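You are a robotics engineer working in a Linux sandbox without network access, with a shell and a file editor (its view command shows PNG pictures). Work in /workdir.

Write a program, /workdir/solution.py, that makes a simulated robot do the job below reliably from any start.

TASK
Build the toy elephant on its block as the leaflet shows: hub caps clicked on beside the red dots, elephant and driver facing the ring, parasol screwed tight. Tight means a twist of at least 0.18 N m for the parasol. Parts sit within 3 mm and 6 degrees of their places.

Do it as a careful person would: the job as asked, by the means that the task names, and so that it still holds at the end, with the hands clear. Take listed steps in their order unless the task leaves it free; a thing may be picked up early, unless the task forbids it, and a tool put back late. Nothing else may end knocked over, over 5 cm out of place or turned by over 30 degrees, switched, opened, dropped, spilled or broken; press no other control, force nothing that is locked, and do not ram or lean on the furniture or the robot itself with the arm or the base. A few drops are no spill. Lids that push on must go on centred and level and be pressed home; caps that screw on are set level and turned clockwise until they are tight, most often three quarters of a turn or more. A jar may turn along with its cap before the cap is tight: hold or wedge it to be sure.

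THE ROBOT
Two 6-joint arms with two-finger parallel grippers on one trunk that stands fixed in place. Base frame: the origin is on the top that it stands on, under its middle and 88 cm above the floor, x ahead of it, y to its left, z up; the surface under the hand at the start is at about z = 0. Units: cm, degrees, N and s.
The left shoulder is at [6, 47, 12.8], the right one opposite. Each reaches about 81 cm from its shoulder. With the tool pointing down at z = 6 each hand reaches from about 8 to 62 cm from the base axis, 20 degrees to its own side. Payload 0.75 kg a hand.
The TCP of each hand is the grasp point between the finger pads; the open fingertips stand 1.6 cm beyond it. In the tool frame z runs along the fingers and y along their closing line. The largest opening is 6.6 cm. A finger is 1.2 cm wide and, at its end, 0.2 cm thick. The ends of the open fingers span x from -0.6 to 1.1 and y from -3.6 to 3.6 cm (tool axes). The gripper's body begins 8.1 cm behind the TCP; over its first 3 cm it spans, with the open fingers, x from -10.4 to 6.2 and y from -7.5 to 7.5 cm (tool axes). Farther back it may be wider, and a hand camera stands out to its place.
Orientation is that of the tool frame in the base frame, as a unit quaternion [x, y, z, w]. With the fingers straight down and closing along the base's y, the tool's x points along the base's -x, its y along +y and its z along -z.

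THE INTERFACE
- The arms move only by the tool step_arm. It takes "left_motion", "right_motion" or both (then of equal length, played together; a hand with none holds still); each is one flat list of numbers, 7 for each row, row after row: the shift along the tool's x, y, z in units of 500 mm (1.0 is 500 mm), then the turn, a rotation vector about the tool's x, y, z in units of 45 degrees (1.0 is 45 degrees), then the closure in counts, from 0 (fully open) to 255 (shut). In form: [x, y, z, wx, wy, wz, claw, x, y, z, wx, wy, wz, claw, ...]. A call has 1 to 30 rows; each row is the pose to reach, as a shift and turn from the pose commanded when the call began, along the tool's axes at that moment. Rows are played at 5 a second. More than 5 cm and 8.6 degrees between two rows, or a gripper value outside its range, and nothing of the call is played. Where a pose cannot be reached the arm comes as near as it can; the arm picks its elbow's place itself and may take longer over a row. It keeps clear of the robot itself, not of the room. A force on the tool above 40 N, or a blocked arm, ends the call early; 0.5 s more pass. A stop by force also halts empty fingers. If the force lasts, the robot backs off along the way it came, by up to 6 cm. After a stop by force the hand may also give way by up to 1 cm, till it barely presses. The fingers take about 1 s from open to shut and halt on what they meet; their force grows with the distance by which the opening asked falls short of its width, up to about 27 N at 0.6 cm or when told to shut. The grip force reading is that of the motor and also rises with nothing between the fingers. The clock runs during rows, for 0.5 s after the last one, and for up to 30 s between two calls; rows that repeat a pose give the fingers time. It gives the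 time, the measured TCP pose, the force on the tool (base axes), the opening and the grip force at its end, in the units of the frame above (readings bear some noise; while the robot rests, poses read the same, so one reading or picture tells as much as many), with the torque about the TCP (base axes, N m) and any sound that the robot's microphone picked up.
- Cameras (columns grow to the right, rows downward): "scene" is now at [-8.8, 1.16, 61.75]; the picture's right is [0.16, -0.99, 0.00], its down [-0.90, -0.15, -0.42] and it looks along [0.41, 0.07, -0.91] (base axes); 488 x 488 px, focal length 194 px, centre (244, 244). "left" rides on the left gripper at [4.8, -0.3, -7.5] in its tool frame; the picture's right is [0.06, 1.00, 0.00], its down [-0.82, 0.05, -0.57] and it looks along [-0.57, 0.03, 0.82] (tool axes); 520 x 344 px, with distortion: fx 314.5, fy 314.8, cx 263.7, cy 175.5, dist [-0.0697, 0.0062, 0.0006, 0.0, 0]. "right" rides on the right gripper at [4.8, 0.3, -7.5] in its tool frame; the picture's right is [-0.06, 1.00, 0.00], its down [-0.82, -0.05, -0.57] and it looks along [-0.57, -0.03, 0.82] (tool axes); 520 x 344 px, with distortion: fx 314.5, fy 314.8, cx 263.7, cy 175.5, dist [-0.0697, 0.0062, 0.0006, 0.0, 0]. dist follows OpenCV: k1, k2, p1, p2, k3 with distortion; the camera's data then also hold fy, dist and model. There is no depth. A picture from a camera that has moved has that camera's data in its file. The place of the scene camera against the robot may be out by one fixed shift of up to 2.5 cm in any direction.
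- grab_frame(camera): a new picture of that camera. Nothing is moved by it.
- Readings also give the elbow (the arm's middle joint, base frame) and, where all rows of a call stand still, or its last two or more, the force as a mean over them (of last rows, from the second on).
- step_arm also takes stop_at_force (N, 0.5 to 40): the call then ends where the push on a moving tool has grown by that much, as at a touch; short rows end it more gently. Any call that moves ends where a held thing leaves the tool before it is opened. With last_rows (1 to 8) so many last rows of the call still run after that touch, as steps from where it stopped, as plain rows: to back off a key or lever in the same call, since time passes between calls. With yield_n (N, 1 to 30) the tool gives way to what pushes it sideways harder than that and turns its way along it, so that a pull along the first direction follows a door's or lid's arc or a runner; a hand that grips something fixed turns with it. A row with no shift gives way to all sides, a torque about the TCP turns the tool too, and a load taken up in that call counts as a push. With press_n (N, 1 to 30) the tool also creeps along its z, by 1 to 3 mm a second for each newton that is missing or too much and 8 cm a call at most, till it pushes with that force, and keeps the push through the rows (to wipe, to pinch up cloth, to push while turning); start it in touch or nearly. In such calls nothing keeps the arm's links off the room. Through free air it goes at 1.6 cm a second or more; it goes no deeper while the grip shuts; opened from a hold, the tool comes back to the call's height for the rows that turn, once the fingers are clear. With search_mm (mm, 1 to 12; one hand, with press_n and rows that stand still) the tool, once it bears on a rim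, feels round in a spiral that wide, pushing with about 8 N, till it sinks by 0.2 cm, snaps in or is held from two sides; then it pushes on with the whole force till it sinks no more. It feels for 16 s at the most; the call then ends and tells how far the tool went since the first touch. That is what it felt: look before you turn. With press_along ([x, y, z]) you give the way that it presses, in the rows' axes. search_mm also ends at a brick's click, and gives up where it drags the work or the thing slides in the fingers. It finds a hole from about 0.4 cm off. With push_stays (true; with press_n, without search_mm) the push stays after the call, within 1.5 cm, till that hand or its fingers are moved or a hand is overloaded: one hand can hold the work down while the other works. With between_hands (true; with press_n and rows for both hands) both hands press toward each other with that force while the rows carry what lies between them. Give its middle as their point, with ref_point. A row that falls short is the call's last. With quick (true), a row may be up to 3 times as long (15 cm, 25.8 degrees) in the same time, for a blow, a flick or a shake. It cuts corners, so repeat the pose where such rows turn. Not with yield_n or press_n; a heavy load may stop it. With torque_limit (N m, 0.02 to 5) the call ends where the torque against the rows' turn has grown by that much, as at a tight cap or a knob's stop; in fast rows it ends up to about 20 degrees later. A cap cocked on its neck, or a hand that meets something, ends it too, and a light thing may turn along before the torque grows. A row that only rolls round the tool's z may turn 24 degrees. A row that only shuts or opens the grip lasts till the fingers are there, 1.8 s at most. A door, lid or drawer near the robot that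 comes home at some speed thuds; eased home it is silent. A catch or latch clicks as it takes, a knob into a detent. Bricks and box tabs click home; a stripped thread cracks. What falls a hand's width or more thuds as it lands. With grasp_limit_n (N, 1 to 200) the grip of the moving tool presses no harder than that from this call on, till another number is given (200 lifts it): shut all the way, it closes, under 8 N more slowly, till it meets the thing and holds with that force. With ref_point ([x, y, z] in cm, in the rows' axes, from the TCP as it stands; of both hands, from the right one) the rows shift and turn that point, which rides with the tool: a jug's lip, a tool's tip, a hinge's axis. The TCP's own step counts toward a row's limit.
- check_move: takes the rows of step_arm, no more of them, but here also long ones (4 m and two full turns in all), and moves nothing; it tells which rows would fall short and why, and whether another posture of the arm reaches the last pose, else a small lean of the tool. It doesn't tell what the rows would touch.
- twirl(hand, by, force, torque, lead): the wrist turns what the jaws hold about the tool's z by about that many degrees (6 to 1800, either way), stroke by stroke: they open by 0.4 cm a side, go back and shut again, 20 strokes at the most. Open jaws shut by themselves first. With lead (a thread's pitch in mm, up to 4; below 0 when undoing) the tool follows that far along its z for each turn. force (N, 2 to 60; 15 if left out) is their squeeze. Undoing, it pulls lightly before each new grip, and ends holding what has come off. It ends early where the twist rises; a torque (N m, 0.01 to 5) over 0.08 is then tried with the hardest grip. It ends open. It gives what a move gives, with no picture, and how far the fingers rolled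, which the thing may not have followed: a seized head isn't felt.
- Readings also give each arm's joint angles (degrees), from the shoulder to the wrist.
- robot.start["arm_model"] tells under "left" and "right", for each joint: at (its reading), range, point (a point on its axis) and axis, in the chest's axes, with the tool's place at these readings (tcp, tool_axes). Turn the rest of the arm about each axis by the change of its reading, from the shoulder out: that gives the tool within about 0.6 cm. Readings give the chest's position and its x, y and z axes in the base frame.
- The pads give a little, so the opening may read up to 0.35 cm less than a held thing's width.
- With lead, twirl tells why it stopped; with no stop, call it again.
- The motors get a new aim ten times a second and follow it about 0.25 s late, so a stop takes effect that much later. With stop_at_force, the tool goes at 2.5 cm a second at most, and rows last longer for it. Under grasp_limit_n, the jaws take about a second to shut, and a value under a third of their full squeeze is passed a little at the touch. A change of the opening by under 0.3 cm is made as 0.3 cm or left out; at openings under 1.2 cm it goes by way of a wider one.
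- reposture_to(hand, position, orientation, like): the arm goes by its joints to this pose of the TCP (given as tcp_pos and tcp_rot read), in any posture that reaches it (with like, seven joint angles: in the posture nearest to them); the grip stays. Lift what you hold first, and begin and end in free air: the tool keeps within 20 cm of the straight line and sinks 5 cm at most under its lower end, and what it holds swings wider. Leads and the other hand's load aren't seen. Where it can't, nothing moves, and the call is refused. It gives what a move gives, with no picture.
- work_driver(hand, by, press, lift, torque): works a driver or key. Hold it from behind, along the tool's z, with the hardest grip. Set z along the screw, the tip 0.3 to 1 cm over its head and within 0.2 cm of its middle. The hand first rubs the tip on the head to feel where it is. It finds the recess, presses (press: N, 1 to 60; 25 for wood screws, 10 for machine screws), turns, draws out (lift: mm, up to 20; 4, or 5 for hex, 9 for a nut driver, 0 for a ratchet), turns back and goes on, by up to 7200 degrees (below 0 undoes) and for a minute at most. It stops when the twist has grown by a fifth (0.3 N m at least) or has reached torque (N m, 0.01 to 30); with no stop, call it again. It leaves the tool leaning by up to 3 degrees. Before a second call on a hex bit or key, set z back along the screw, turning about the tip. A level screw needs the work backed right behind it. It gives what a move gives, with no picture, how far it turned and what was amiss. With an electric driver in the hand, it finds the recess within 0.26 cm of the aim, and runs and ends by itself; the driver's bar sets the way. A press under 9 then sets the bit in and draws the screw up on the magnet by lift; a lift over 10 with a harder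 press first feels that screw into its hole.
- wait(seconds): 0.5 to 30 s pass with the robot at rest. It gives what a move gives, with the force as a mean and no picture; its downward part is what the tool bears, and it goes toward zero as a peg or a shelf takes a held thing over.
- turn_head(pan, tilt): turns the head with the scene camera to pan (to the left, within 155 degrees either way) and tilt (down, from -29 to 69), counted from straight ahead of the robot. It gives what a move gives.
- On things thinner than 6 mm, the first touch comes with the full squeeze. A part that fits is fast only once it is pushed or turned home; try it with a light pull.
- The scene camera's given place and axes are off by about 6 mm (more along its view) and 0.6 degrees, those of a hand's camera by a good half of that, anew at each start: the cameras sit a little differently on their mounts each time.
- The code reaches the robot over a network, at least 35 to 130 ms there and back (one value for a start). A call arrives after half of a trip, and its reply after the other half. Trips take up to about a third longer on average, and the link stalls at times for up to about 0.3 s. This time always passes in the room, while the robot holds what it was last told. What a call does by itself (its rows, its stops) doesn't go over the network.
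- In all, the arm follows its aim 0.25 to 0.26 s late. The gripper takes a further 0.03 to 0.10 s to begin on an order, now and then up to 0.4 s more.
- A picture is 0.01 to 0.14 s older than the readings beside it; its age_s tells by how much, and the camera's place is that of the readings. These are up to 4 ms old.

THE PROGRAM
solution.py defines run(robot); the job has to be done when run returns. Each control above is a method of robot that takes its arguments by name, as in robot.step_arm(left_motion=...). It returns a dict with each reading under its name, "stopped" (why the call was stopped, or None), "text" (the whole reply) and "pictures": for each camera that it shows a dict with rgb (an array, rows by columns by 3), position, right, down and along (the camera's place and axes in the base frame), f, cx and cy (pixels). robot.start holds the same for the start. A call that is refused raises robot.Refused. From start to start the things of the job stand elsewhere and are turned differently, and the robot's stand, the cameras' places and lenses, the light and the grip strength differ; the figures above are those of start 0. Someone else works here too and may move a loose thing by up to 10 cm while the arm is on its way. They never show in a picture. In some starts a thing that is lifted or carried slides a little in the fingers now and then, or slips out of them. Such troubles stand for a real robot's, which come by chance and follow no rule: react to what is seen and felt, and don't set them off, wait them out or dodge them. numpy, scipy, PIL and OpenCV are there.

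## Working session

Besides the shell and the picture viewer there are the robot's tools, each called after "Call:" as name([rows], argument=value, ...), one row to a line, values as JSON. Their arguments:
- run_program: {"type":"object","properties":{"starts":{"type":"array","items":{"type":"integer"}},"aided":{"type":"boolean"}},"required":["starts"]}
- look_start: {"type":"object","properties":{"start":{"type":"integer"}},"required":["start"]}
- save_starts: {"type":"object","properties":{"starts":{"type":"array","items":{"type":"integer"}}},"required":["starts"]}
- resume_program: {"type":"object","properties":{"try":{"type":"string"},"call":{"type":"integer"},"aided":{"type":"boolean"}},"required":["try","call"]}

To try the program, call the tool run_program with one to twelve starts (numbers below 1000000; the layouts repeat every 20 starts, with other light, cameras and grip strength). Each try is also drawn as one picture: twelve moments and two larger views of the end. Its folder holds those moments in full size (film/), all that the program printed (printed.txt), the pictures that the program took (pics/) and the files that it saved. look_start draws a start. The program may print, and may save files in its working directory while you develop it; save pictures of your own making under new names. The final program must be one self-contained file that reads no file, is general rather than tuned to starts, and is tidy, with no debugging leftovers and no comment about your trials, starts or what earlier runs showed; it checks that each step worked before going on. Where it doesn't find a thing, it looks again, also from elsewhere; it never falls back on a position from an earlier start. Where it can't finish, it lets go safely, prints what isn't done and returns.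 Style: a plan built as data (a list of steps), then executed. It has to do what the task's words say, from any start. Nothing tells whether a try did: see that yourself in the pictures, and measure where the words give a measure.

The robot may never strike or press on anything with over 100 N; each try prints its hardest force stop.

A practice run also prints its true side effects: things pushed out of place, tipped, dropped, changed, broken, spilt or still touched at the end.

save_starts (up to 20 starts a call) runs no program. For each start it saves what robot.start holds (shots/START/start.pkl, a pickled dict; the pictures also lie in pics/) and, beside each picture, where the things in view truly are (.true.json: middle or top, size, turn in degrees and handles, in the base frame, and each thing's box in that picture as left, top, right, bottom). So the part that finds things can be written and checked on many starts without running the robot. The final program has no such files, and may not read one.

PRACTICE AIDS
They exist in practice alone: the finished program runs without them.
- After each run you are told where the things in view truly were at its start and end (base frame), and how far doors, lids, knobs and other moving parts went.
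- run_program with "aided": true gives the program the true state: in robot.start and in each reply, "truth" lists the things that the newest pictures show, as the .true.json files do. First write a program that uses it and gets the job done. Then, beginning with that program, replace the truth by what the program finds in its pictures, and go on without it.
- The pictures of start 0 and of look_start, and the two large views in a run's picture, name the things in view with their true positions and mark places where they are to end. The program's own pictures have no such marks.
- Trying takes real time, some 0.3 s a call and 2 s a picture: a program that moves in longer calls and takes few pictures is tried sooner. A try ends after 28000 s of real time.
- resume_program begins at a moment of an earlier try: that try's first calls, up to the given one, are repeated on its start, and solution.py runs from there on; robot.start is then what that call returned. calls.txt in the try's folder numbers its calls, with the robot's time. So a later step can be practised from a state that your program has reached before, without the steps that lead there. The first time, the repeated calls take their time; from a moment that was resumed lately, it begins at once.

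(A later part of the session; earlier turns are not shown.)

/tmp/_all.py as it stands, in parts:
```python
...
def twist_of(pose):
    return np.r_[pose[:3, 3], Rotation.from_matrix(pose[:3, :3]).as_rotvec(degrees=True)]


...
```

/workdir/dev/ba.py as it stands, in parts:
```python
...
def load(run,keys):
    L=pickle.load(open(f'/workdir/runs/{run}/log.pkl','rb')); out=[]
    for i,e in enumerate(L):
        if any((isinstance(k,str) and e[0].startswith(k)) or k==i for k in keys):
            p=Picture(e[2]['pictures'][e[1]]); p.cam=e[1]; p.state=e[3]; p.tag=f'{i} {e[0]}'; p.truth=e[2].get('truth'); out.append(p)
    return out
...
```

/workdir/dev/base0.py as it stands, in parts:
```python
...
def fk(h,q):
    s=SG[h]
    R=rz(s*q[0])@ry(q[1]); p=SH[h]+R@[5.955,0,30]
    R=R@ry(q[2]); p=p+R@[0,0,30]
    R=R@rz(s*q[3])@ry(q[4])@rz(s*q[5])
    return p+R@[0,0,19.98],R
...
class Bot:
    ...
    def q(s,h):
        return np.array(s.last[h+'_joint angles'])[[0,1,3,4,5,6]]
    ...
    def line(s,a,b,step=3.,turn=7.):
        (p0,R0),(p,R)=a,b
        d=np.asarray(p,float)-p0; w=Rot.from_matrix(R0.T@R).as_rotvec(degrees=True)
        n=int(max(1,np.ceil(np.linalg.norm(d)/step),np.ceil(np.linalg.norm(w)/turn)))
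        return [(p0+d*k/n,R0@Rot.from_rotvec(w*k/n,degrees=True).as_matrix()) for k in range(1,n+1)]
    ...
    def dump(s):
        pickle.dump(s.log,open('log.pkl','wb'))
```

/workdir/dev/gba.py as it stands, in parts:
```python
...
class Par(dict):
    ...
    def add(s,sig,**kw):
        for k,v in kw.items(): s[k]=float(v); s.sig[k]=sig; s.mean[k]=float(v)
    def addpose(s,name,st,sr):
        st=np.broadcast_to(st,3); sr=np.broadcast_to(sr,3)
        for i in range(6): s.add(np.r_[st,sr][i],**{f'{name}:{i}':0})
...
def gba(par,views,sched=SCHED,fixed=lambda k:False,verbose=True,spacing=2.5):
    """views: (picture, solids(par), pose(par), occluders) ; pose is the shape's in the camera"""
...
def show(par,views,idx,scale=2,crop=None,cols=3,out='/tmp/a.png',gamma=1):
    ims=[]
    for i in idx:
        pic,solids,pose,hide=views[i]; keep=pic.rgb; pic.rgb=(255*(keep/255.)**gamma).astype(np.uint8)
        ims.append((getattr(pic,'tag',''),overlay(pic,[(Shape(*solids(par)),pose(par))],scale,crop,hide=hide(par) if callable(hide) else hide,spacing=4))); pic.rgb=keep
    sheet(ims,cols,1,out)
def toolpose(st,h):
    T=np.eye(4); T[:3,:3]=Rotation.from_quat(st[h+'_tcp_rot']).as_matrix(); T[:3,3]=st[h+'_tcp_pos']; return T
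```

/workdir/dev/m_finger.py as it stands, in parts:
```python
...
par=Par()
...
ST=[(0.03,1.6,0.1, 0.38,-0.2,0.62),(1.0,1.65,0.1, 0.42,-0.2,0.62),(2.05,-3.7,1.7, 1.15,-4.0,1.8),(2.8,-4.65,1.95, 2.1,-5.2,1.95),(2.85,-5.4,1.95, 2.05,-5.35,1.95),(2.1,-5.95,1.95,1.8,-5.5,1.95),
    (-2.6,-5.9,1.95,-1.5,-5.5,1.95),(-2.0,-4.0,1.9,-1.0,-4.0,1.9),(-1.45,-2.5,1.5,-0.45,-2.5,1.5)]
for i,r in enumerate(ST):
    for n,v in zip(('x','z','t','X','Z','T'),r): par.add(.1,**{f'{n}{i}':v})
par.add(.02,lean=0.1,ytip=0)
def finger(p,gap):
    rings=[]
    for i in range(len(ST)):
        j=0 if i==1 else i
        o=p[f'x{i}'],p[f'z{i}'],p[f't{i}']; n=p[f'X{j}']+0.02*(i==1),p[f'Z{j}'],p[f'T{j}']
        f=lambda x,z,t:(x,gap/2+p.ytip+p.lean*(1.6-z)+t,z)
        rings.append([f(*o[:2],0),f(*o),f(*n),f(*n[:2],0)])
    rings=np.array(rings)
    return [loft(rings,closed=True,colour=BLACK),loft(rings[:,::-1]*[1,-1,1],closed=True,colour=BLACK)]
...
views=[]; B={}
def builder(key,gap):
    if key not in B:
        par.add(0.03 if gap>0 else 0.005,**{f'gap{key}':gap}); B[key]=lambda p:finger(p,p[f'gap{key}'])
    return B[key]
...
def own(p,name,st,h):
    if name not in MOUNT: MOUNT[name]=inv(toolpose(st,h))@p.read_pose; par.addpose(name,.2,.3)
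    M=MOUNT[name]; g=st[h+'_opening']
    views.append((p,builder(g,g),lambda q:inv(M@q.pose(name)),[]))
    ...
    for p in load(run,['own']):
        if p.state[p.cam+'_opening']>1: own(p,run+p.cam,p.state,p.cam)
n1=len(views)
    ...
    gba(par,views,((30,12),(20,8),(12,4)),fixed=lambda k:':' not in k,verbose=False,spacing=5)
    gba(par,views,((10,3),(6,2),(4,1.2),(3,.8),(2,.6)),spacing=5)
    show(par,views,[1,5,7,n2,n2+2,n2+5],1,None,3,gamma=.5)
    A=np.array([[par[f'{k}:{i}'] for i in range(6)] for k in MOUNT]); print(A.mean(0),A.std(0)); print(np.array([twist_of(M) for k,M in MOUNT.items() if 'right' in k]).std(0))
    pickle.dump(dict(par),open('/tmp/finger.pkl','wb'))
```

View /tmp/a.png

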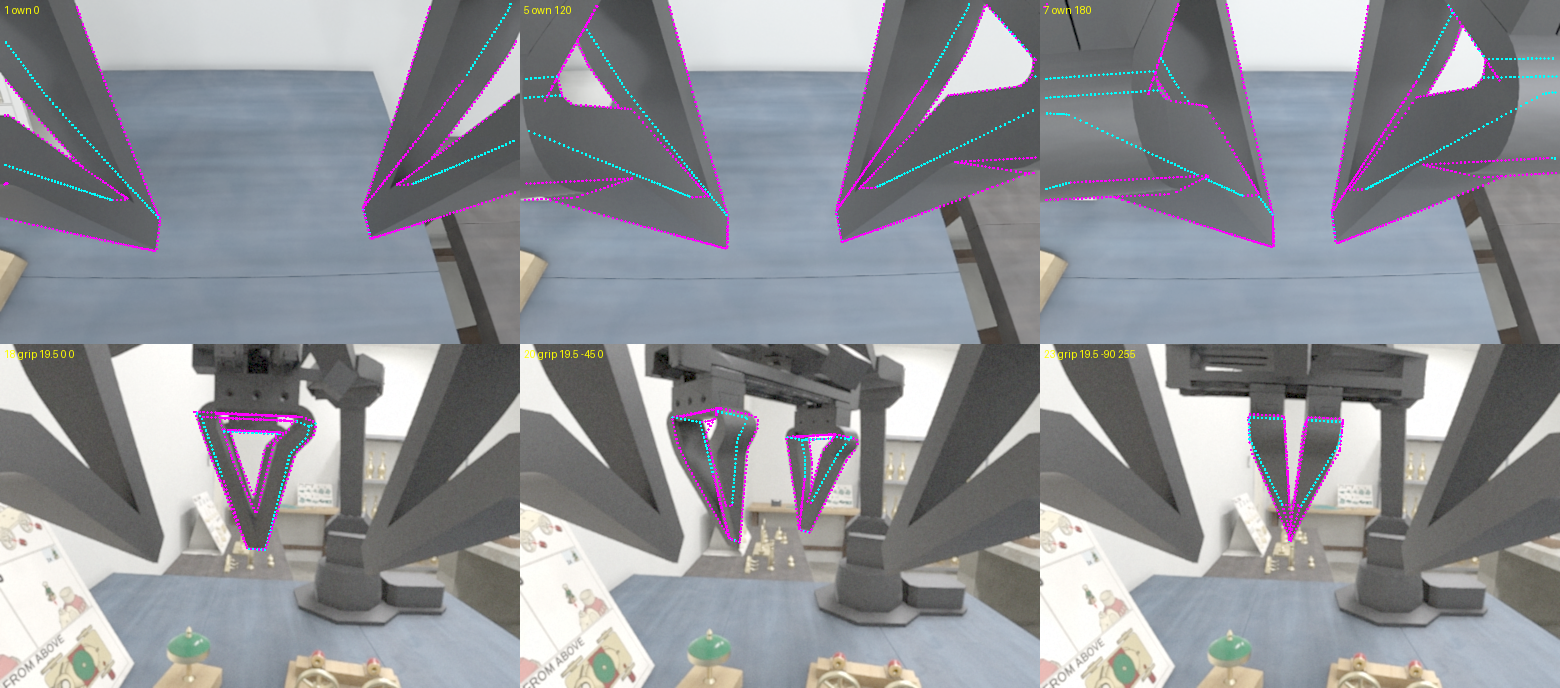

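```bash
cd /workdir; sed -i 's/    rings=np.array(rings)/    rings=np.array(rings)[:,::-1]/; s/par.add(.02,lean=0.1,ytip=0)/par.add(.02,lean=0.1,ytip=-0.03)/' dev/m_finger.py; python3 - <<'E'
s=open('/workdir/dev/m_finger.py').read()
s=s.replace("par.addpose(name,.2,.3)","par.addpose(name,[.2,.2,.35],.22)").replace("    show(par","    gba(par,views,((3,.8),(2,.6))*4,spacing=4,verbose=False); gba(par,views,((2,.6),),spacing=4)\n    show(par").replace("(4,1.2),(3,.8),(2,.6)),spacing=5)","(4,1.2),(3,.8),(2,.6)),spacing=5,verbose=False)")
open('/workdir/dev/m_finger.py','w').write(s)
E
python3 dev/m_finger.py | sed 's/([0-9.]*)//g'
```

```text
volume 40.863898333333346
x0=-0.000, z0=1.432, t0=0.115, X0=0.349, Z0=-0.297, T0=0.497, x1=0.976, z1=1.421, t1=0.162, X1=0.420, Z1=-0.200, T1=0.620, x2=2.000, z2=-3.885, t2=2.012, X2=1.138, Z2=-4.326, T2=1.652, x3=2.808, z3=-4.731, t3=1.888, X3=2.002, Z3=-5.240, T3=1.633, x4=2.808, z4=-5.300, t4=1.858, X4=2.027, Z4=-5.387, T4=2.003, x5=2.457, z5=-5.697, t5=1.824, X5=1.899, Z5=-5.526, T5=2.013, x6=-2.581, z6=-5.539, t6=1.838, X6=-1.572, Z6=-5.498, T6=1.668, x7=-1.979, z7=-3.949, t7=1.941, X7=-0.877, Z7=-3.631, T7=1.601, x8=-1.448, z8=-2.514, t8=1.531, X8=-0.547, Z8=-2.737, T8=1.322, lean=0.104, ytip=-0.124, gap6.6=6.585, gap5.0=5.033, gap3.5=3.582, gap1.9=2.032, gap6.61=6.586, gap5.02=5.034, gap6.59=6.578, gap0.0=-0.009, gap6.57=6.594 | bloom 0.09
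inl [0.68 0.72 0.66 0.72 0.59 0.65 0.53 0.6  0.72 0.68 0.73 0.71 0.69 0.66 0.61 0.56 0.69 0.74 0.72 0.69 0.65 0.64 0.71 0.69 0.62 0.73 0.64 0.69 0.68 0.62 0.67 0.7  0.73 0.77 0.7
 0.74 0.69 0.72 0.65 0.71 0.7  0.66 0.68 0.7  0.73 0.71 0.7  0.74 0.67 0.75 0.71 0.68 0.68 0.71 0.57 0.62 0.58 0.54 0.64 0.7  0.59 0.61 0.62 0.61 0.69 0.67]
rms [0.28 0.32 0.34 0.3  0.39 0.4  0.36 0.39 0.29 0.28 0.31 0.29 0.39 0.34 0.39 0.36 0.28 0.29 0.23 0.27 0.3  0.26 0.26 0.28 0.29 0.27 0.31 0.27 0.28 0.36 0.26 0.29 0.27 0.26 0.25
 0.27 0.26 0.27 0.29 0.27 0.31 0.26 0.28 0.28 0.27 0.29 0.27 0.3  0.34 0.26 0.26 0.34 0.28 0.31 0.5  0.52 0.47 0.45 0.36 0.43 0.47 0.51 0.42 0.44 0.37 0.5 ]
[ 0.08 -0.02  0.16  0.02  0.07  0.03] [0.18 0.21 0.35 0.23 0.19 0.2 ]
[0.04 0.03 0.02 0.09 0.08 0.06]
```

View /tmp/a.png

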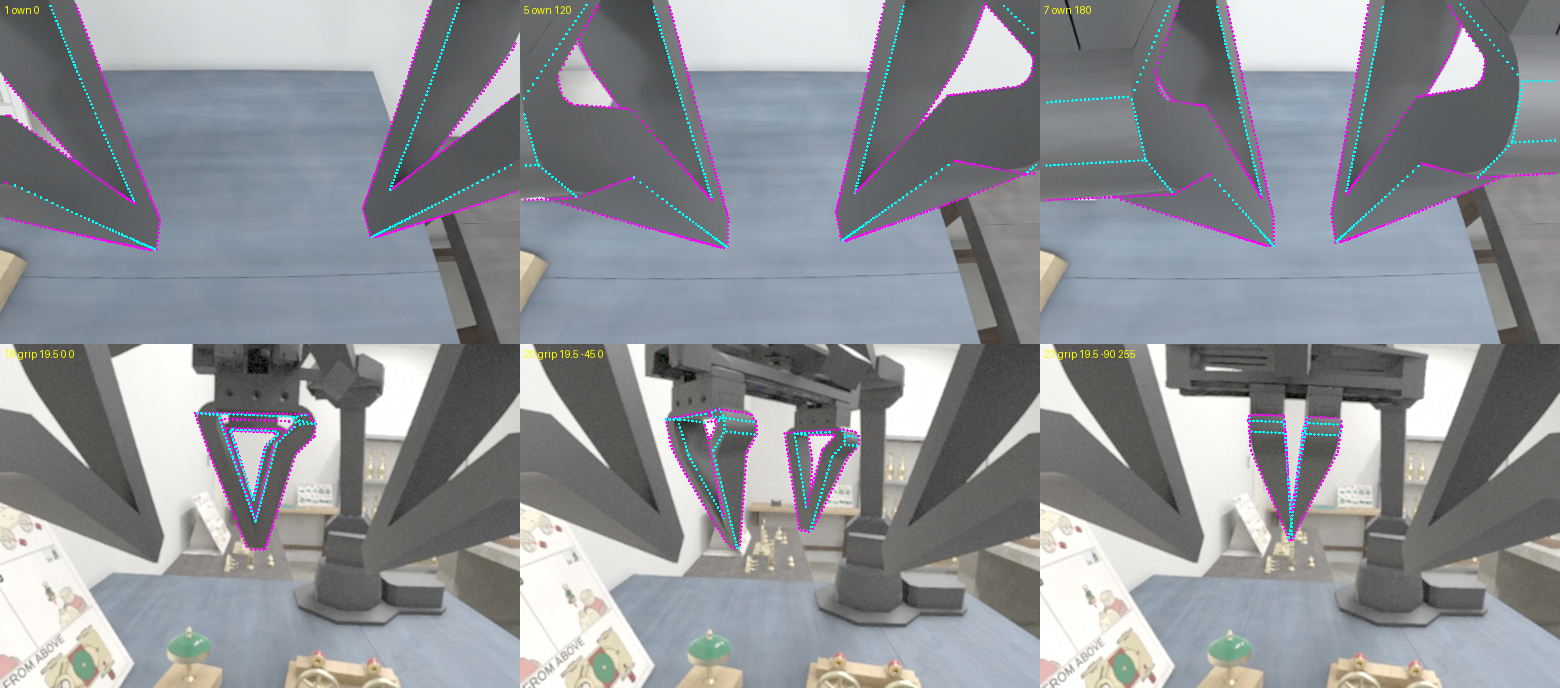

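```bash
cd /workdir; python3 - <<'E'
s=open('/workdir/dev/m_finger.py').read()
s=s.replace("par.add(0.03 if gap>0 else 0.005,**{f'gap{key}':gap})","par.add(0.003,**{f'gap{key}':min([6.6,5.047,3.494,1.941,0],key=lambda v:abs(v-gap))})").replace("if p.state[p.cam+'_opening']>1: own","own").replace("for n,v in zip(('x','z','t','X','Z','T'),r): par.add(.1,","for n,v in zip(('x','z','t','X','Z','T'),r): par.add(.3,")
s=s.replace("    pickle.dump(dict","    print([tuple(round(float(par[f'{n}{i}']),2) for n in ('x','z','t','X','Z','T')) for i in range(len(ST))]); print([(p.cam,p.state[p.cam+'_opening']) for p,*_ in views[:n1]])\n    pickle.dump(dict")
open('/workdir/dev/m_finger.py','w').write(s)
E
python3 dev/m_finger.py | sed 's/([0-9.]*)//g' | cut -c1-2000 | sed 's/.*lean/lean/'
```

```text
volume 40.863898333333346
lean=0.102, ytip=-0.094, gap6.6=6.591, gap5.0=5.034, gap3.5=3.540, gap1.9=1.984, gap0.0=-0.045, gap6.61=6.593, gap5.02=5.035, gap6.59=6.597, gap6.57=6.600 | bloom 0.10
inl [0.68 0.71 0.66 0.71 0.56 0.62 0.51 0.58 0.45 0.46 0.72 0.68 0.73 0.7  0.66 0.62 0.59 0.55 0.53 0.51 0.7  0.74 0.72 0.7  0.65 0.64 0.71 0.69 0.62 0.73 0.64 0.69 0.68 0.62 0.67
 0.69 0.73 0.77 0.7  0.74 0.69 0.72 0.65 0.71 0.7  0.66 0.68 0.7  0.73 0.71 0.7  0.75 0.67 0.75 0.71 0.68 0.68 0.71 0.56 0.58 0.56 0.57 0.63 0.68 0.58 0.59 0.6  0.61 0.7  0.65]
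rms [0.29 0.35 0.36 0.34 0.46 0.46 0.43 0.44 0.48 0.48 0.32 0.3  0.33 0.31 0.46 0.43 0.43 0.41 0.5  0.5  0.27 0.29 0.23 0.26 0.3  0.26 0.26 0.27 0.28 0.27 0.3  0.28 0.27 0.35 0.26
 0.27 0.26 0.26 0.24 0.26 0.26 0.26 0.28 0.27 0.29 0.25 0.28 0.27 0.27 0.28 0.27 0.3  0.33 0.24 0.26 0.32 0.27 0.31 0.54 0.58 0.49 0.44 0.37 0.45 0.53 0.52 0.42 0.43 0.33 0.5 ]
[ 0.08 -0.02  0.09  0.01  0.07  0.03] [0.18 0.21 0.35 0.24 0.19 0.2 ]
[0.04 0.03 0.02 0.09 0.08 0.06]
[(-0.01, 1.45, 0.08, 0.35, -0.3, 0.51), (0.98, 1.44, 0.16, 0.42, -0.2, 0.62), (2.02, -3.93, 2.02, 1.15, -4.37, 1.63), (2.83, -4.76, 1.87, 2.04, -5.29, 1.64), (2.83, -5.39, 1.83, 2.06, -5.45, 2.01), (2.38, -5.85, 1.81, 1.93, -5.58, 2.01), (-2.58, -5.52, 1.84, -1.57, -5.55, 1.66), (-1.91, -3.78, 1.9, -0.92, -3.8, 1.62), (-1.46, -2.56, 1.51, -0.75, -3.31, 1.51)]
[('left', 6.6), ('right', 6.6), ('left', 5.0), ('right', 5.0), ('left', 3.5), ('right', 3.5), ('left', 1.9), ('right', 1.9), ('left', 0.0), ('right', 0.0), ('left', 6.61), ('right', 6.61), ('left', 5.02), ('right', 5.02), ('left', 3.5), ('right', 3.5), ('left', 1.9), ('right', 1.9), ('left', 0.0), ('right', 0.0)]
```

```bash
cd /workdir; python3 - <<'E'
s=open('/workdir/dev/m_finger.py').read()
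s=s.replace("min([6.6,5.047,3.494,1.941,0],key=lambda v:abs(v-gap))","gap").replace("par.add(0.003,","par.add(0.003 if gap>0 else .1,")
s=s.replace("        own(p,run+p.cam","        if p.state[p.cam+'_opening']>1: own(p,run+p.cam")
a=s.index('ST=['); b=s.index('for i,r in enumerate(ST)')
s=s[:a]+'''ST=[(0,1.432,0.115,0.349,-0.297,0.497),(0.976,1.421,0.162,0.42,-0.2,0.62),(2.0,-3.885,2.012,1.138,-4.326,1.652),(2.808,-4.731,1.888,2.002,-5.24,1.633),(2.808,-5.3,1.858,2.027,-5.387,2.0),(2.457,-5.697,1.824,1.899,-5.526,2.0),(-2.581,-5.539,1.838,-1.572,-5.498,1.668),(-1.979,-3.949,1.941,-0.877,-3.631,1.601),(-1.448,-2.514,1.531,-0.547,-2.737,1.322)]
ST=[tuple(((np.array(r).reshape(2,3)-[4.85,-7.3,0])*1.03+[4.77,-7.46,0]).ravel()) for r in ST]
'''+s[b:]
s=s.replace("; print([(p.cam,p.state[p.cam+'_opening']) for p,*_ in views[:n1]])","")
open('/workdir/dev/m_finger.py','w').write(s)
E
python3 dev/m_finger.py | sed 's/([0-9.]*)//g' | cut -c1-2000 | sed 's/.*lean/lean/' | grep -v '^ 0\|^inl'
```

```text
volume 35.69425018266664
lean=0.105, ytip=-0.014, gap6.6=6.602, gap5.0=5.001, gap3.5=3.503, gap1.9=1.901, gap6.61=6.609, gap5.02=5.012, gap6.59=6.591, gap0.0=-0.279, gap6.57=6.570 | bloom 0.10
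rms [0.28 0.32 0.33 0.29 0.39 0.4  0.36 0.39 0.29 0.27 0.32 0.29 0.38 0.34 0.38 0.35 0.28 0.29 0.23 0.26 0.3  0.26 0.26 0.28 0.29 0.27 0.32 0.28 0.27 0.35 0.25 0.29 0.27 0.25 0.24
[0.07 0.02 0.02 0.01 0.09 0.02] [0.2  0.23 0.35 0.23 0.23 0.21]
[0.04 0.03 0.02 0.09 0.08 0.06]
[(-0.11, 1.6, 0.16, 0.25, -0.18, 0.52), (0.89, 1.59, 0.17, 0.21, -0.15, 0.64), (1.95, -3.88, 2.08, 1.06, -4.34, 1.68), (2.78, -4.75, 1.95, 1.95, -5.28, 1.71), (2.79, -5.28, 1.92, 1.97, -5.44, 1.74), (2.45, -5.75, 1.89, 1.84, -5.58, 2.13), (-2.76, -5.53, 1.93, -1.74, -5.55, 1.69), (-2.14, -3.88, 1.98, -1.08, -3.75, 1.67), (-1.68, -2.65, 1.63, -0.9, -3.28, 1.56)]
```

```bash
cd /workdir; cat > dev/fric.py <<'E'
import pickle,numpy as np
from scipy.optimize import least_squares
np.set_printoptions(precision=3,suppress=True,linewidth=170)
from PIL import Image, ImageDraw
W=Image.new('RGB',(1500,1080),'white'); D=ImageDraw.Draw(W)
for ri,run in enumerate(('007_start1','007_start21')):
    rec=pickle.load(open(f'runs/{run}/rec.pkl','rb'))
    for part in (rec[:70],rec[70:]):
        t=np.array([r[0] for r in part]); c=np.array([r[1] for r in part]); q=np.array([r[2] for r in part])
        print(run,'dt',np.median(np.diff(t)),c.mean(0))
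        for j in range(6):
            def sim(p):
                lo,hi,tau=p; out=[]
                for k in range(1,len(t)):
                    mid=(lo+hi)/2; e=np.clip(q[k-1,j]-c[k,j],lo,hi); e=mid+(e-mid)*np.exp(-(t[k]-t[k-1])/tau)
                    out.append(c[k,j]+e-q[k,j])
                return np.array(out)
            e=q[:,j]-c[:,j]; s=least_squares(sim,[np.percentile(e,10),np.percentile(e,90),10],bounds=([-5,-5,.3],[5,5,300]))
            print('  j',j+1,s.x,'rms %.3f'%np.std(s.fun))
            if ri==0 and part[0] is rec[0]:
                for v,col in((c[:,j],'red'),(q[:,j],'blue')):
                    P=[((a-t[0])/(t[-1]-t[0])*1480+10,j*180+90-(b-c[:,j].mean())*35) for a,b in zip(t,v)]
                    D.line(P,fill=col); [D.ellipse([x-2,y-2,x+2,y+2],fill=col) for x,y in P]
W.save('/tmp/a.png')
E
python3 dev/fric.py
```

```text
007_start1 dt 1.0 [ 54.047   5.24  102.669  12.323  56.131 -43.514]
  j 1 [-0.025  0.24  20.201] rms 0.060
  j 2 [ 0.005  1.828 37.263] rms 0.060
  j 3 [-0.348  0.393  9.297] rms 0.081
  j 4 [ -0.941  -0.475 300.   ] rms 0.128
  j 5 [-0.211  0.371  2.729] rms 0.125
  j 6 [ 0.14   0.64  30.528] rms 0.142
007_start1 dt 1.0 [ 55.658  25.34   61.417   7.071  80.628 -34.259]
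  j 1 [ 0.026  0.256 10.154] rms 0.055
  j 2 [-0.167  2.255 26.062] rms 0.078
  j 3 [-0.418  0.566  4.881] rms 0.152
  j 4 [ -0.913  -0.388 300.   ] rms 0.124
  j 5 [ -0.116   0.327 145.184] rms 0.129
  j 6 [ -0.08    0.401 158.988] rms 0.104
007_start21 dt 1.0 [ 54.047   5.24  102.669  12.323  56.131 -43.514]
  j 1 [-0.059  0.195 12.945] rms 0.044
  j 2 [-0.17   1.797 36.518] rms 0.050
  j 3 [-0.426  0.717 13.369] rms 0.079
  j 4 [-0.912 -0.516 25.659] rms 0.120
  j 5 [-0.107  0.405  7.798] rms 0.132
  j 6 [ 0.127  0.569 31.926] rms 0.155
007_start21 dt 1.0 [ 55.658  25.34   61.417   7.071  80.628 -34.259]
  j 1 [ 0.013  0.268 15.3  ] rms 0.045
  j 2 [ 0.128  2.152 39.846] rms 0.062
  j 3 [ -0.132   0.397 112.818] rms 0.129
  j 4 [ -0.91   -0.487 300.   ] rms 0.136
  j 5 [-0.196  0.354 14.523] rms 0.167
  j 6 [  0.025   0.458 300.   ] rms 0.133
```

View /tmp/a.png

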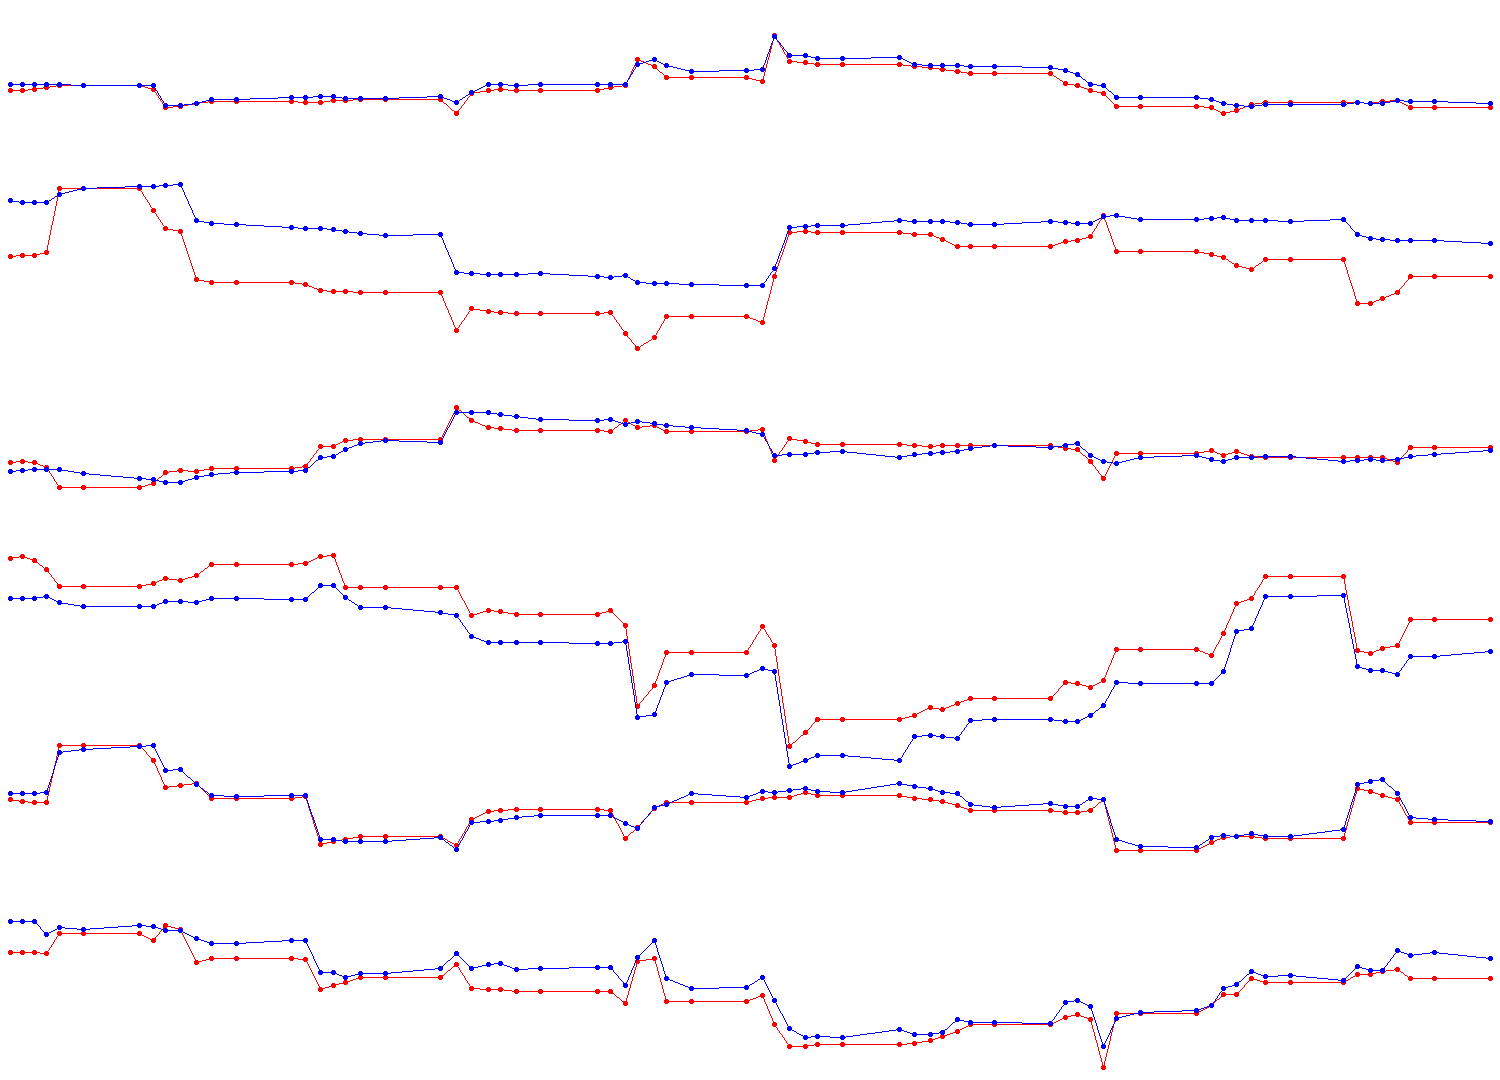

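```bash
cd /workdir; python3 - <<'E'
import pickle,numpy as np,sys
sys.path.insert(0,'dev')
from base0 import *
np.set_printoptions(precision=2,suppress=True,linewidth=200,formatter={'float':lambda v:'%5.2f'%v})
rec=pickle.load(open('runs/007_start1/rec.pkl','rb')); r2=pickle.load(open('runs/007_start21/rec.pkl','rb'))
d=np.array([r[2]-r[3] for r in rec]); print(d.mean(0),d.std(0))
for k in range(33,62):
    a,b=rec[k-1],rec[k]
    print(k,'%.1f'%(b[0]-a[0]),'dc',b[1]-a[1],'dq',b[2]-a[2],'dq21',r2[k][2]-r2[k-1][2],'dp',(fk('right',b[2])[0]-fk('right',a[2])[0])*10)
E
```

```text
[-0.01 -0.02  0.01  0.04 -0.03  0.03] [ 0.03  0.05  0.08  0.07  0.08  0.07]
33 1.6 dc [ 0.00  0.00  0.00  0.00  0.00  0.00] dq [-0.16 -0.02 -0.06  0.21  0.32 -0.30] dq21 [ 0.00 -0.01 -0.01 -0.00  0.02  0.00] dp [-0.00 -0.80  0.30]
34 3.6 dc [ 0.00  0.00  0.00  0.00  0.00  0.00] dq [ 0.01 -0.03 -0.08 -0.03 -0.12  0.02] dq21 [-0.01 -0.00 -0.04 -0.00  0.04 -0.01] dp [ 0.50  0.60  0.80]
35 1.0 dc [-0.13 -0.17  0.06  0.72  0.12  0.18] dq [ 0.03  0.00 -0.11  0.21  0.17  0.29] dq21 [ 0.02 -0.04  0.07  0.52 -0.08 -0.06] dp [-0.70  0.50  0.60]
36 0.8 dc [ 1.32  1.33 -0.89 -0.53  0.03 -0.83] dq [ 0.96  0.49 -0.61 -0.07 -0.02 -0.64] dq21 [ 0.88  0.20 -0.22 -0.03 -0.00 -0.67] dp [-4.20  6.10 -0.10]
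37 1.0 dc [-0.74  1.24  0.64 -2.88 -0.02 -0.63] dq [-0.54  1.16  0.01 -2.72  0.04 -0.80] dq21 [-0.45  1.47 -0.24 -2.75  0.29 -0.58] dp [ 9.60 -6.90 -10.00]
38 1.0 dc [-0.02  0.03 -0.08  0.39  0.16 -0.00] dq [-0.02  0.04  0.02  0.18  0.06 -0.26] dq21 [-0.02  0.10 -0.08  0.16  0.22 -0.15] dp [-0.50 -0.00 -0.40]
39 0.8 dc [-0.06 -0.03 -0.09  0.38 -0.09  0.06] dq [-0.07  0.03  0.04  0.14 -0.07  0.02] dq21 [-0.04  0.11 -0.02  0.13  0.23  0.24] dp [ 0.20  0.00 -0.30]
40 1.6 dc [ 0.00  0.00  0.00  0.00  0.00  0.00] dq [-0.01 -0.00  0.04  0.01 -0.04 -0.02] dq21 [ 0.00 -0.05  0.15  0.14 -0.45 -0.19] dp [-0.00 -0.10 -0.20]
41 3.7 dc [ 0.00  0.00  0.00  0.00  0.00  0.00] dq [ 0.04  0.13 -0.17 -0.15  0.26  0.22] dq21 [-0.02  0.08 -0.05 -0.00  0.09  0.07] dp [-0.00 -0.10 -0.30]
42 1.0 dc [-0.06 -0.04 -0.04  0.11 -0.10  0.05] dq [-0.22 -0.02  0.08  0.70 -0.09 -0.14] dq21 [ 0.00  0.00  0.00  0.00  0.00  0.00] dp [-0.20  0.30  0.10]
43 1.0 dc [-0.04 -0.02 -0.02  0.22 -0.03  0.07] dq [-0.01 -0.00  0.04  0.01 -0.04 -0.02] dq21 [-0.06  0.02 -0.01  0.28 -0.02 -0.11] dp [-0.00 -0.10 -0.20]
44 0.8 dc [-0.05 -0.14  0.02 -0.03 -0.06  0.11] dq [-0.02 -0.01  0.02 -0.02 -0.12  0.06] dq21 [-0.04  0.01 -0.03 -0.14  0.03  0.11] dp [ 0.40  0.10  0.00]
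45 1.0 dc [-0.04 -0.20  0.02  0.15 -0.11  0.14] dq [ 0.02 -0.01  0.02 -0.05 -0.03  0.37] dq21 [-0.03 -0.07  0.07  0.09 -0.14  0.24] dp [-0.00 -0.00  0.00]
46 0.8 dc [-0.08 -0.00 -0.02  0.14 -0.13  0.22] dq [-0.04 -0.05  0.10  0.52 -0.32 -0.06] dq21 [-0.09  0.06 -0.12  0.25 -0.20  0.03] dp [-0.50  1.20  0.30]
47 1.6 dc [ 0.00  0.00  0.00  0.00  0.00  0.00] dq [-0.01 -0.02  0.09  0.01 -0.07 -0.02] dq21 [-0.02  0.00  0.02  0.01 -0.02 -0.03] dp [-0.10 -0.20 -0.30]
48 3.6 dc [ 0.00  0.00  0.00  0.00  0.00  0.00] dq [-0.02  0.09 -0.08  0.01  0.10 -0.02] dq21 [-0.02 -0.02  0.05 -0.01 -0.04  0.15] dp [ 0.10  0.00 -0.30]
49 1.0 dc [-0.29  0.13 -0.09  0.46 -0.06  0.18] dq [-0.08 -0.03  0.07 -0.07 -0.08  0.60] dq21 [-0.30  0.01  0.03  0.56 -0.07  0.01] dp [ 0.60 -0.50 -0.10]
50 0.8 dc [-0.05  0.05 -0.03 -0.02  0.01  0.10] dq [-0.12 -0.03  0.04  0.01 -0.01  0.04] dq21 [-0.01  0.01 -0.01  0.00  0.01 -0.01] dp [ 0.60 -0.60  0.00]
51 0.8 dc [-0.15  0.12 -0.33 -0.11  0.03 -0.15] dq [-0.30  0.01 -0.33  0.16  0.23 -0.16] dq21 [-0.15 -0.06  0.03  0.15 -0.06 -0.14] dp [ 2.00 -0.10  1.70]
52 0.9 dc [-0.06  0.61 -0.49  0.19  0.33 -1.35] dq [-0.03  0.19 -0.18  0.28 -0.04 -1.14] dq21 [ 0.01  0.20 -0.44 -0.25  0.04 -0.27] dp [ 0.20  1.20 -0.20]
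53 0.8 dc [-0.37 -1.04  0.73  0.89 -1.46  1.53] dq [-0.34  0.03 -0.05  0.67 -1.14  0.81] dq21 [-0.50  0.06 -0.19  0.95 -0.56  0.75] dp [ 3.40  2.90  1.40]
54 1.6 dc [ 0.00  0.00  0.00  0.00  0.00  0.00] dq [ 0.00 -0.09  0.16 -0.02 -0.20  0.15] dq21 [-0.01  0.01 -0.03 -0.02  0.01  0.16] dp [-0.00 -0.20 -0.10]
55 3.6 dc [ 0.00  0.00  0.00  0.00  0.00  0.00] dq [-0.01 -0.01  0.06 -0.01 -0.04  0.08] dq21 [-0.02 -0.05  0.05 -0.00 -0.11 -0.02] dp [-0.00 -0.20 -0.20]
56 1.0 dc [-0.04 -0.10  0.08 -0.15  0.23  0.22] dq [-0.06  0.05 -0.12 -0.00  0.30  0.14] dq21 [-0.04  0.03  0.08  0.00 -0.12  0.10] dp [ 0.10 -0.50  0.10]
57 0.8 dc [-0.18 -0.07 -0.17  0.61  0.14  0.34] dq [-0.10  0.02 -0.03  0.34  0.05  0.48] dq21 [-0.17 -0.06  0.12  0.51 -0.11  0.23] dp [-0.10  0.20  0.20]
58 0.8 dc [ 0.09 -0.22  0.13  0.86  0.01 -0.02] dq [-0.07 -0.07  0.10  1.16 -0.03  0.13] dq21 [ 0.05  0.03 -0.13  0.86  0.21  0.26] dp [-2.30  1.50  0.60]
59 1.0 dc [ 0.17 -0.12 -0.13  0.14  0.02  0.47] dq [-0.03 -0.01  0.01  0.08  0.09  0.36] dq21 [-0.04  0.04 -0.05  0.15  0.13 -0.10] dp [-0.20 -0.20 -0.00]
60 0.9 dc [ 0.07  0.28 -0.05  0.63 -0.07 -0.11] dq [ 0.06 -0.02  0.03  0.92 -0.09 -0.13] dq21 [ 0.28 -0.08  0.10  0.23 -0.16  0.81] dp [-2.20  2.00  0.60]
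61 1.6 dc [ 0.00  0.00  0.00  0.00  0.00  0.00] dq [ 0.01 -0.02  0.00 -0.01  0.01  0.02] dq21 [ 0.03  0.01 -0.05 -0.02  0.04  0.05] dp [-0.10  0.00  0.10]
```

```bash
cd /workdir; python3 - <<'E'
import sys; sys.path.insert(0,'dev')
from gba import *
import base0
for run in('006_start0','006_start21'):
    P=[p for p in load(run,['cart']) if p.cam=='right']
    A=[];B=[]
    for p in P:
        st=p.state; q=np.array(st['right_joint angles'])[[0,1,3,4,5,6]]; t,R=base0.fk('right',q); T=np.eye(4); T[:3,:3]=R; T[:3,3]=t
        A.append(inv(T)@p.read_pose); B.append(inv(toolpose(st,'right'))@p.read_pose)
    for L in(A,B): print(np.array([twist_of(M@inv(L[0])) for M in L]).std(0)*[10,10,10,1,1,1],np.array([M[:3,3] for M in L]).std(0)*10)
rec=pickle.load(open('runs/007_start1/rec.pkl','rb'))+pickle.load(open('runs/007_start21/rec.pkl','rb'))
print('pos vs joints (mm)',np.array([base0.fk('right',r[2])[0]-base0.fk('right',r[3])[0] for r in rec]).reshape(4,70,3).std(1)*10)
for k in range(30,50): print(rec[k][3],base0.fk('right',rec[k][2])[0],rec[k][4],rec[k][5])
E
```

```text
[0.32 0.35 0.26 0.04 0.06 0.06] [0.29 0.31 0.25]
[0.13 0.23 0.17 0.04 0.06 0.06] [0.11 0.24 0.16]
[0.46 0.27 0.3  0.03 0.06 0.04] [0.41 0.24 0.28]
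[0.38 0.26 0.15 0.04 0.04 0.05] [0.34 0.24 0.13]
pos vs joints (mm) [[0.25 0.21 0.25]
 [0.26 0.19 0.32]
 [0.24 0.21 0.3 ]
 [0.25 0.21 0.3 ]]
[ 54.8   4.9 103.4   9.7  55.7 -42.6] [ 28.24 -10.62  13.76] [2.3, 2.8, -5.7] [0.27, -0.09, -0.03]
[ 54.9   4.9 103.4   9.8  56.2 -42.1] [ 28.03 -10.68  13.77] [0.2, 0.5, -5.3] [0.19, -0.28, -0.01]
[ 54.7   4.8 103.4  11.   56.3 -43.4] [ 27.92 -10.58  13.84] [-1.5, 0.3, -2.7] [-0.07, -0.06, 0.01]
[ 54.6   4.8 103.3  11.   56.6 -43.4] [ 27.92 -10.66  13.87] [-3.8, -5.4, -5.2] [0.25, -0.12, -0.05]
[ 54.6   4.8 103.2  11.   56.6 -43.4] [ 27.97 -10.6   13.95] [-0.9, -3.6, -3.2] [0.23, -0.06, 0.0]
[ 54.6   4.8 103.1  11.3  56.6 -43.4] [ 27.9  -10.55  14.01] [0.4, -0.1, -2.4] [0.02, -0.14, 0.02]
[ 55.6   5.3 102.5  11.1  56.7 -43.9] [27.48 -9.94 14.  ] [-6.8, -9.8, -3.6] [0.27, -0.08, -0.09]
[ 55.1   6.5 102.5   8.3  56.7 -44.6] [ 28.44 -10.63  13.  ] [-2.8, -1.2, 1.5] [0.25, -0.09, -0.12]
[ 55.    6.5 102.6   8.6  56.7 -44.8] [ 28.39 -10.63  12.96] [0.8, 2.2, 5.0] [-0.17, 0.03, 0.02]
[ 55.    6.5 102.6   8.6  56.7 -44.7] [ 28.41 -10.63  12.93] [-2.7, -2.8, 1.2] [0.03, -0.15, 0.05]
[ 55.    6.5 102.6   8.6  56.7 -44.7] [ 28.41 -10.64  12.91] [-2.5, -3.0, 0.9] [0.1, -0.19, 0.04]
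[ 55.    6.6 102.6   8.7  56.7 -44.7] [ 28.41 -10.65  12.88] [-2.7, -3.4, 0.5] [0.13, -0.19, 0.04]
[ 54.8   6.6 102.6   9.1  56.7 -44.7] [ 28.39 -10.62  12.89] [-0.1, 1.1, 3.2] [-0.15, 0.0, 0.04]
[ 54.8   6.6 102.6   9.2  56.7 -44.7] [ 28.39 -10.63  12.87] [-0.9, 1.4, 2.8] [-0.15, 0.0, 0.03]
[ 54.8   6.6 102.6   9.2  56.6 -44.7] [ 28.43 -10.62  12.87] [0.4, 1.9, 2.8] [-0.29, 0.12, 0.13]
[ 54.8   6.6 102.6   9.2  56.6 -44.4] [ 28.43 -10.62  12.87] [-0.8, -0.7, -0.7] [-0.02, -0.08, 0.04]
[ 54.7   6.6 102.6   9.6  56.4 -44.4] [ 28.38 -10.5   12.9 ] [3.7, 4.4, 3.1] [-0.32, 0.06, 0.1]
[ 54.7   6.6 102.7   9.7  56.4 -44.4] [ 28.37 -10.52  12.87] [2.7, 4.4, 2.3] [-0.26, 0.09, 0.07]
[ 54.7   6.6 102.8   9.7  56.3 -44.4] [ 28.38 -10.52  12.84] [1.8, 3.4, 1.3] [-0.2, 0.04, 0.07]
[ 54.6   6.6 102.8   9.7  56.3 -43.9] [ 28.44 -10.57  12.83] [-2.7, -3.6, -0.4] [0.05, -0.04, 0.05]
```

```bash
cd /workdir; cat > /tmp/t.py <<'E'
import sys; sys.path.insert(0,'dev')
from gba import *
import base0
def jac(q):
    p,R=base0.fk('right',q); J=np.zeros((6,6))
    for j in range(6):
        d=np.zeros(6); d[j]=1e-3; p2,R2=base0.fk('right',q+d)
        J[:3,j]=(p2-p)/1e-3; J[3:,j]=Rotation.from_matrix(R2@R.T).as_rotvec(degrees=True)/1e-3
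    return J
np.set_printoptions(formatter={'float':lambda v:'%5.2f'%v})
for run in('007_start1','007_start21'):
  rec=pickle.load(open(f'runs/{run}/rec.pkl','rb'))
  for part in(rec[:70],rec[70:]):
    Q=[];T=[]
    for r in part:
        J=jac(r[3]); p=base0.fk('right',r[2])[0]-base0.fk('right',r[3])[0]
        q=r[3]+np.linalg.lstsq(np.vstack([J[:3]/0.005,np.eye(6)/.03]),np.r_[p/0.005,np.zeros(6)],rcond=None)[0]
        Q.append(q); T.append(J[:3].T@r[4]*57.3/100+J[3:].T@r[5])
    Q=np.array(Q);T=np.array(T);C=np.array([r[1] for r in part]); t=np.array([r[0] for r in part])
    E=[]
    for j in range(6):
        a,b=np.polyfit(T[:,j],(Q-C)[:,j],1); e=(Q-C)[:,j]-a*T[:,j]-b; E.append(e)
        def sim(p):
            lo,hi,tau=p; mid=(lo+hi)/2; e=np.clip(Q[:-1,j]-C[1:,j],lo,hi)
            return C[1:,j]+mid+(e-mid)*np.exp(-np.diff(t)/tau)-Q[1:,j]
        from scipy.optimize import least_squares
        ee=(Q-C)[:,j]; s=least_squares(sim,[np.percentile(ee,10),np.percentile(ee,90),10],bounds=([-5,-5,.3],[5,5,300]))
        print(f'j{j+1} Nm/deg {1/a:.2f} off {b:.2f} resid {e.std():.3f} ac {np.corrcoef(e[1:],e[:-1])[0,1]:.2f} tau range',np.percentile(T[:,j],[5,95]),'play',s.x,'%.3f'%s.fun.std())
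    if part[0] is rec[0] and run=='007_start1':
        for k in range(30,50): print(np.array(E)[:,k],T[k],Q[k]-Q[k-1])
E
python3 /tmp/t.py
```

```text
j1 Nm/deg 12.80 off 0.14 resid 0.100 ac 0.49 tau range [-0.59  0.63] play [-0.07  0.30  5.31] 0.052
j2 Nm/deg 5.38 off 0.98 resid 0.524 ac 0.76 tau range [-0.97  1.90] play [ 0.02  1.84 35.23] 0.050
j3 Nm/deg 14.56 off -0.02 resid 0.142 ac 0.66 tau range [-3.89  4.27] play [-0.34  0.35 10.14] 0.059
j4 Nm/deg 21.34 off -0.83 resid 0.212 ac 0.51 tau range [-0.24  0.24] play [-0.97 -0.53 300.00] 0.128
j5 Nm/deg 623.31 off 0.13 resid 0.158 ac 0.60 tau range [-2.37  2.21] play [-0.13  0.34  7.37] 0.088
j6 Nm/deg 1.68 off 0.35 resid 0.245 ac 0.69 tau range [-0.09  0.07] play [ 0.11  0.61 300.00] 0.111
[-0.22  0.51  0.07  0.40 -0.05 -0.26] [-0.24  2.19  0.64 -0.07 -0.66  0.01] [ 0.58 -0.15 -0.03 -2.21  0.03  0.70]
[ 0.07  0.22 -0.05 -0.09 -0.08  0.20] [ 0.03  1.94  1.33 -0.23 -0.14 -0.07] [ 0.12 -0.05 -0.02  0.11  0.51  0.50]
[ 0.08 -0.27  0.14  0.13 -0.21  0.12] [ 0.62  1.16  1.11  0.05  0.31 -0.03] [-0.26 -0.02 -0.01  1.18  0.06 -1.30]
[ 0.03 -0.41 -0.09  0.15  0.11  0.10] [ 0.15  1.86  3.36 -0.17  1.26  0.02] [-0.08 -0.01 -0.08  0.01  0.32  0.00]
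[ 0.07 -0.27 -0.12  0.15  0.09  0.11] [-0.46  1.09  1.84 -0.27  0.59 -0.01] [-0.01  0.00 -0.14  0.00 -0.03  0.00]
[ 0.18 -0.10 -0.14 -0.28  0.03 -0.03] [-0.15  0.92  0.68 -0.24 -0.01 -0.06] [ 0.00 -0.03 -0.04  0.30  0.05  0.00]
[-0.17 -0.95 -0.15  0.06  0.05  0.22] [ 0.33  1.13  4.31 -0.11  2.20  0.07] [ 1.00  0.52 -0.66 -0.19  0.05 -0.50]
[ 0.04 -0.66 -0.48  0.11  0.09  0.13] [ 0.63 -0.90 -0.01  0.38  0.19  0.10] [-0.51  1.16  0.01 -2.80  0.03 -0.70]
[ 0.03 -0.48 -0.17  0.05 -0.08  0.00] [ 0.22 -1.97 -2.17  0.16 -0.51 -0.02] [-0.07  0.01  0.08  0.31 -0.01 -0.20]
[ 0.06 -0.66 -0.28 -0.33 -0.01  0.08] [ 0.40 -0.63  0.60 -0.02  0.59 -0.09] [-0.02  0.04 -0.00 -0.01 -0.02  0.10]
[ 0.06 -0.65 -0.27 -0.33 -0.01  0.08] [ 0.28 -0.58  0.64 -0.06  0.53 -0.09] [-0.01  0.01  0.01 -0.00  0.00  0.00]
[ 0.02 -0.64 -0.28 -0.25  0.02  0.08] [ 0.26 -0.43  0.88 -0.07  0.61 -0.09] [-0.04  0.04  0.00  0.09  0.02  0.00]
[-0.05 -0.43 -0.10  0.06  0.12  0.01] [ 0.32 -1.24 -1.19  0.11 -0.18 -0.04] [-0.12  0.01 -0.00  0.43 -0.00  0.00]
[-0.07 -0.43 -0.07 -0.08  0.15 -0.07] [ 0.67 -1.07 -0.99  0.24 -0.11 -0.03] [-0.04  0.02  0.02  0.08  0.00  0.00]
[-0.03 -0.32 -0.08 -0.05  0.11 -0.14] [ 0.41 -0.89 -1.14  0.10 -0.15 -0.10] [-0.03  0.01  0.01 -0.01 -0.10  0.00]
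[ 0.03 -0.34 -0.21 -0.20  0.23  0.00] [ 0.17  0.27  0.50 -0.07  0.21 -0.06] [ 0.00 -0.00  0.00  0.00  0.00  0.30]
[ 0.13 -0.09  0.02  0.10  0.16 -0.20] [-0.26 -1.02 -2.40 -0.11 -0.96 -0.09] [-0.01  0.00  0.01  0.43 -0.19  0.00]
[ 0.06 -0.16  0.06  0.18  0.14 -0.22] [ 0.07 -0.71 -2.00  0.07 -0.83 -0.05] [-0.04 -0.00  0.07  0.09 -0.02  0.00]
[ 0.05 -0.22  0.08  0.18  0.02 -0.22] [ 0.17 -0.37 -1.36  0.05 -0.60 -0.06] [-0.01 -0.00  0.07 -0.00 -0.12  0.00]
[ 0.23 -0.44 -0.01 -0.28  0.09  0.10] [ 0.23  0.11  1.38 -0.05  0.83 -0.06] [-0.10  0.00  0.01 -0.00  0.01  0.50]
j1 Nm/deg 15.34 off 0.15 resid 0.086 ac 0.38 tau range [-0.66  0.59] play [ 0.01  0.29  5.89] 0.050
j2 Nm/deg 9.77 off 0.82 resid 0.596 ac 0.77 tau range [-2.39  2.83] play [-0.05  2.23 36.74] 0.067
j3 Nm/deg 18.44 off 0.05 resid 0.226 ac 0.56 tau range [-4.38  4.42] play [-0.44  0.55  4.62] 0.147
j4 Nm/deg 1.55 off -0.69 resid 0.202 ac 0.41 tau range [-0.28  0.20] play [-0.94 -0.45 300.00] 0.108
j5 Nm/deg 174.37 off 0.11 resid 0.210 ac 0.56 tau range [-3.05  2.97] play [-0.09  0.37 54.75] 0.121
j6 Nm/deg 0.25 off 0.15 resid 0.180 ac 0.49 tau range [-0.06  0.04] play [-0.11  0.37 140.83] 0.086
j1 Nm/deg 7.33 off 0.10 resid 0.090 ac 0.57 tau range [-0.93  0.56] play [-0.06  0.22 12.48] 0.040
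j2 Nm/deg 4.57 off 0.94 resid 0.574 ac 0.80 tau range [-0.91  1.55] play [-0.15  1.81 30.14] 0.038
j3 Nm/deg 11.13 off 0.02 resid 0.118 ac 0.47 tau range [-3.83  3.61] play [-0.46  0.64  9.57] 0.051
j4 Nm/deg 3.76 off -0.80 resid 0.163 ac 0.33 tau range [-0.20  0.22] play [-0.94 -0.56 300.00] 0.102
j5 Nm/deg 107.84 off 0.18 resid 0.166 ac 0.49 tau range [-2.49  1.95] play [-0.03  0.42 11.48] 0.102
j6 Nm/deg 0.64 off 0.34 resid 0.182 ac 0.39 tau range [-0.10  0.08] play [ 0.12  0.55 300.00] 0.128
j1 Nm/deg 16.82 off 0.13 resid 0.092 ac 0.45 tau range [-0.55  0.68] play [ 0.00  0.27 10.71] 0.039
j2 Nm/deg 26.15 off 0.89 resid 0.617 ac 0.79 tau range [-2.15  2.35] play [ 0.14  2.19 42.90] 0.034
j3 Nm/deg 28.42 off 0.06 resid 0.179 ac 0.54 tau range [-3.81  4.42] play [-0.18  0.40 11.41] 0.106
j4 Nm/deg 2.68 off -0.73 resid 0.214 ac 0.53 tau range [-0.25  0.23] play [-0.98 -0.48 15.33] 0.125
j5 Nm/deg 44.05 off 0.09 resid 0.232 ac 0.55 tau range [-3.18  2.79] play [-0.20  0.34 300.00] 0.147
j6 Nm/deg 0.40 off 0.23 resid 0.208 ac 0.48 tau range [-0.06  0.05] play [-0.05  0.43 300.00] 0.113
```

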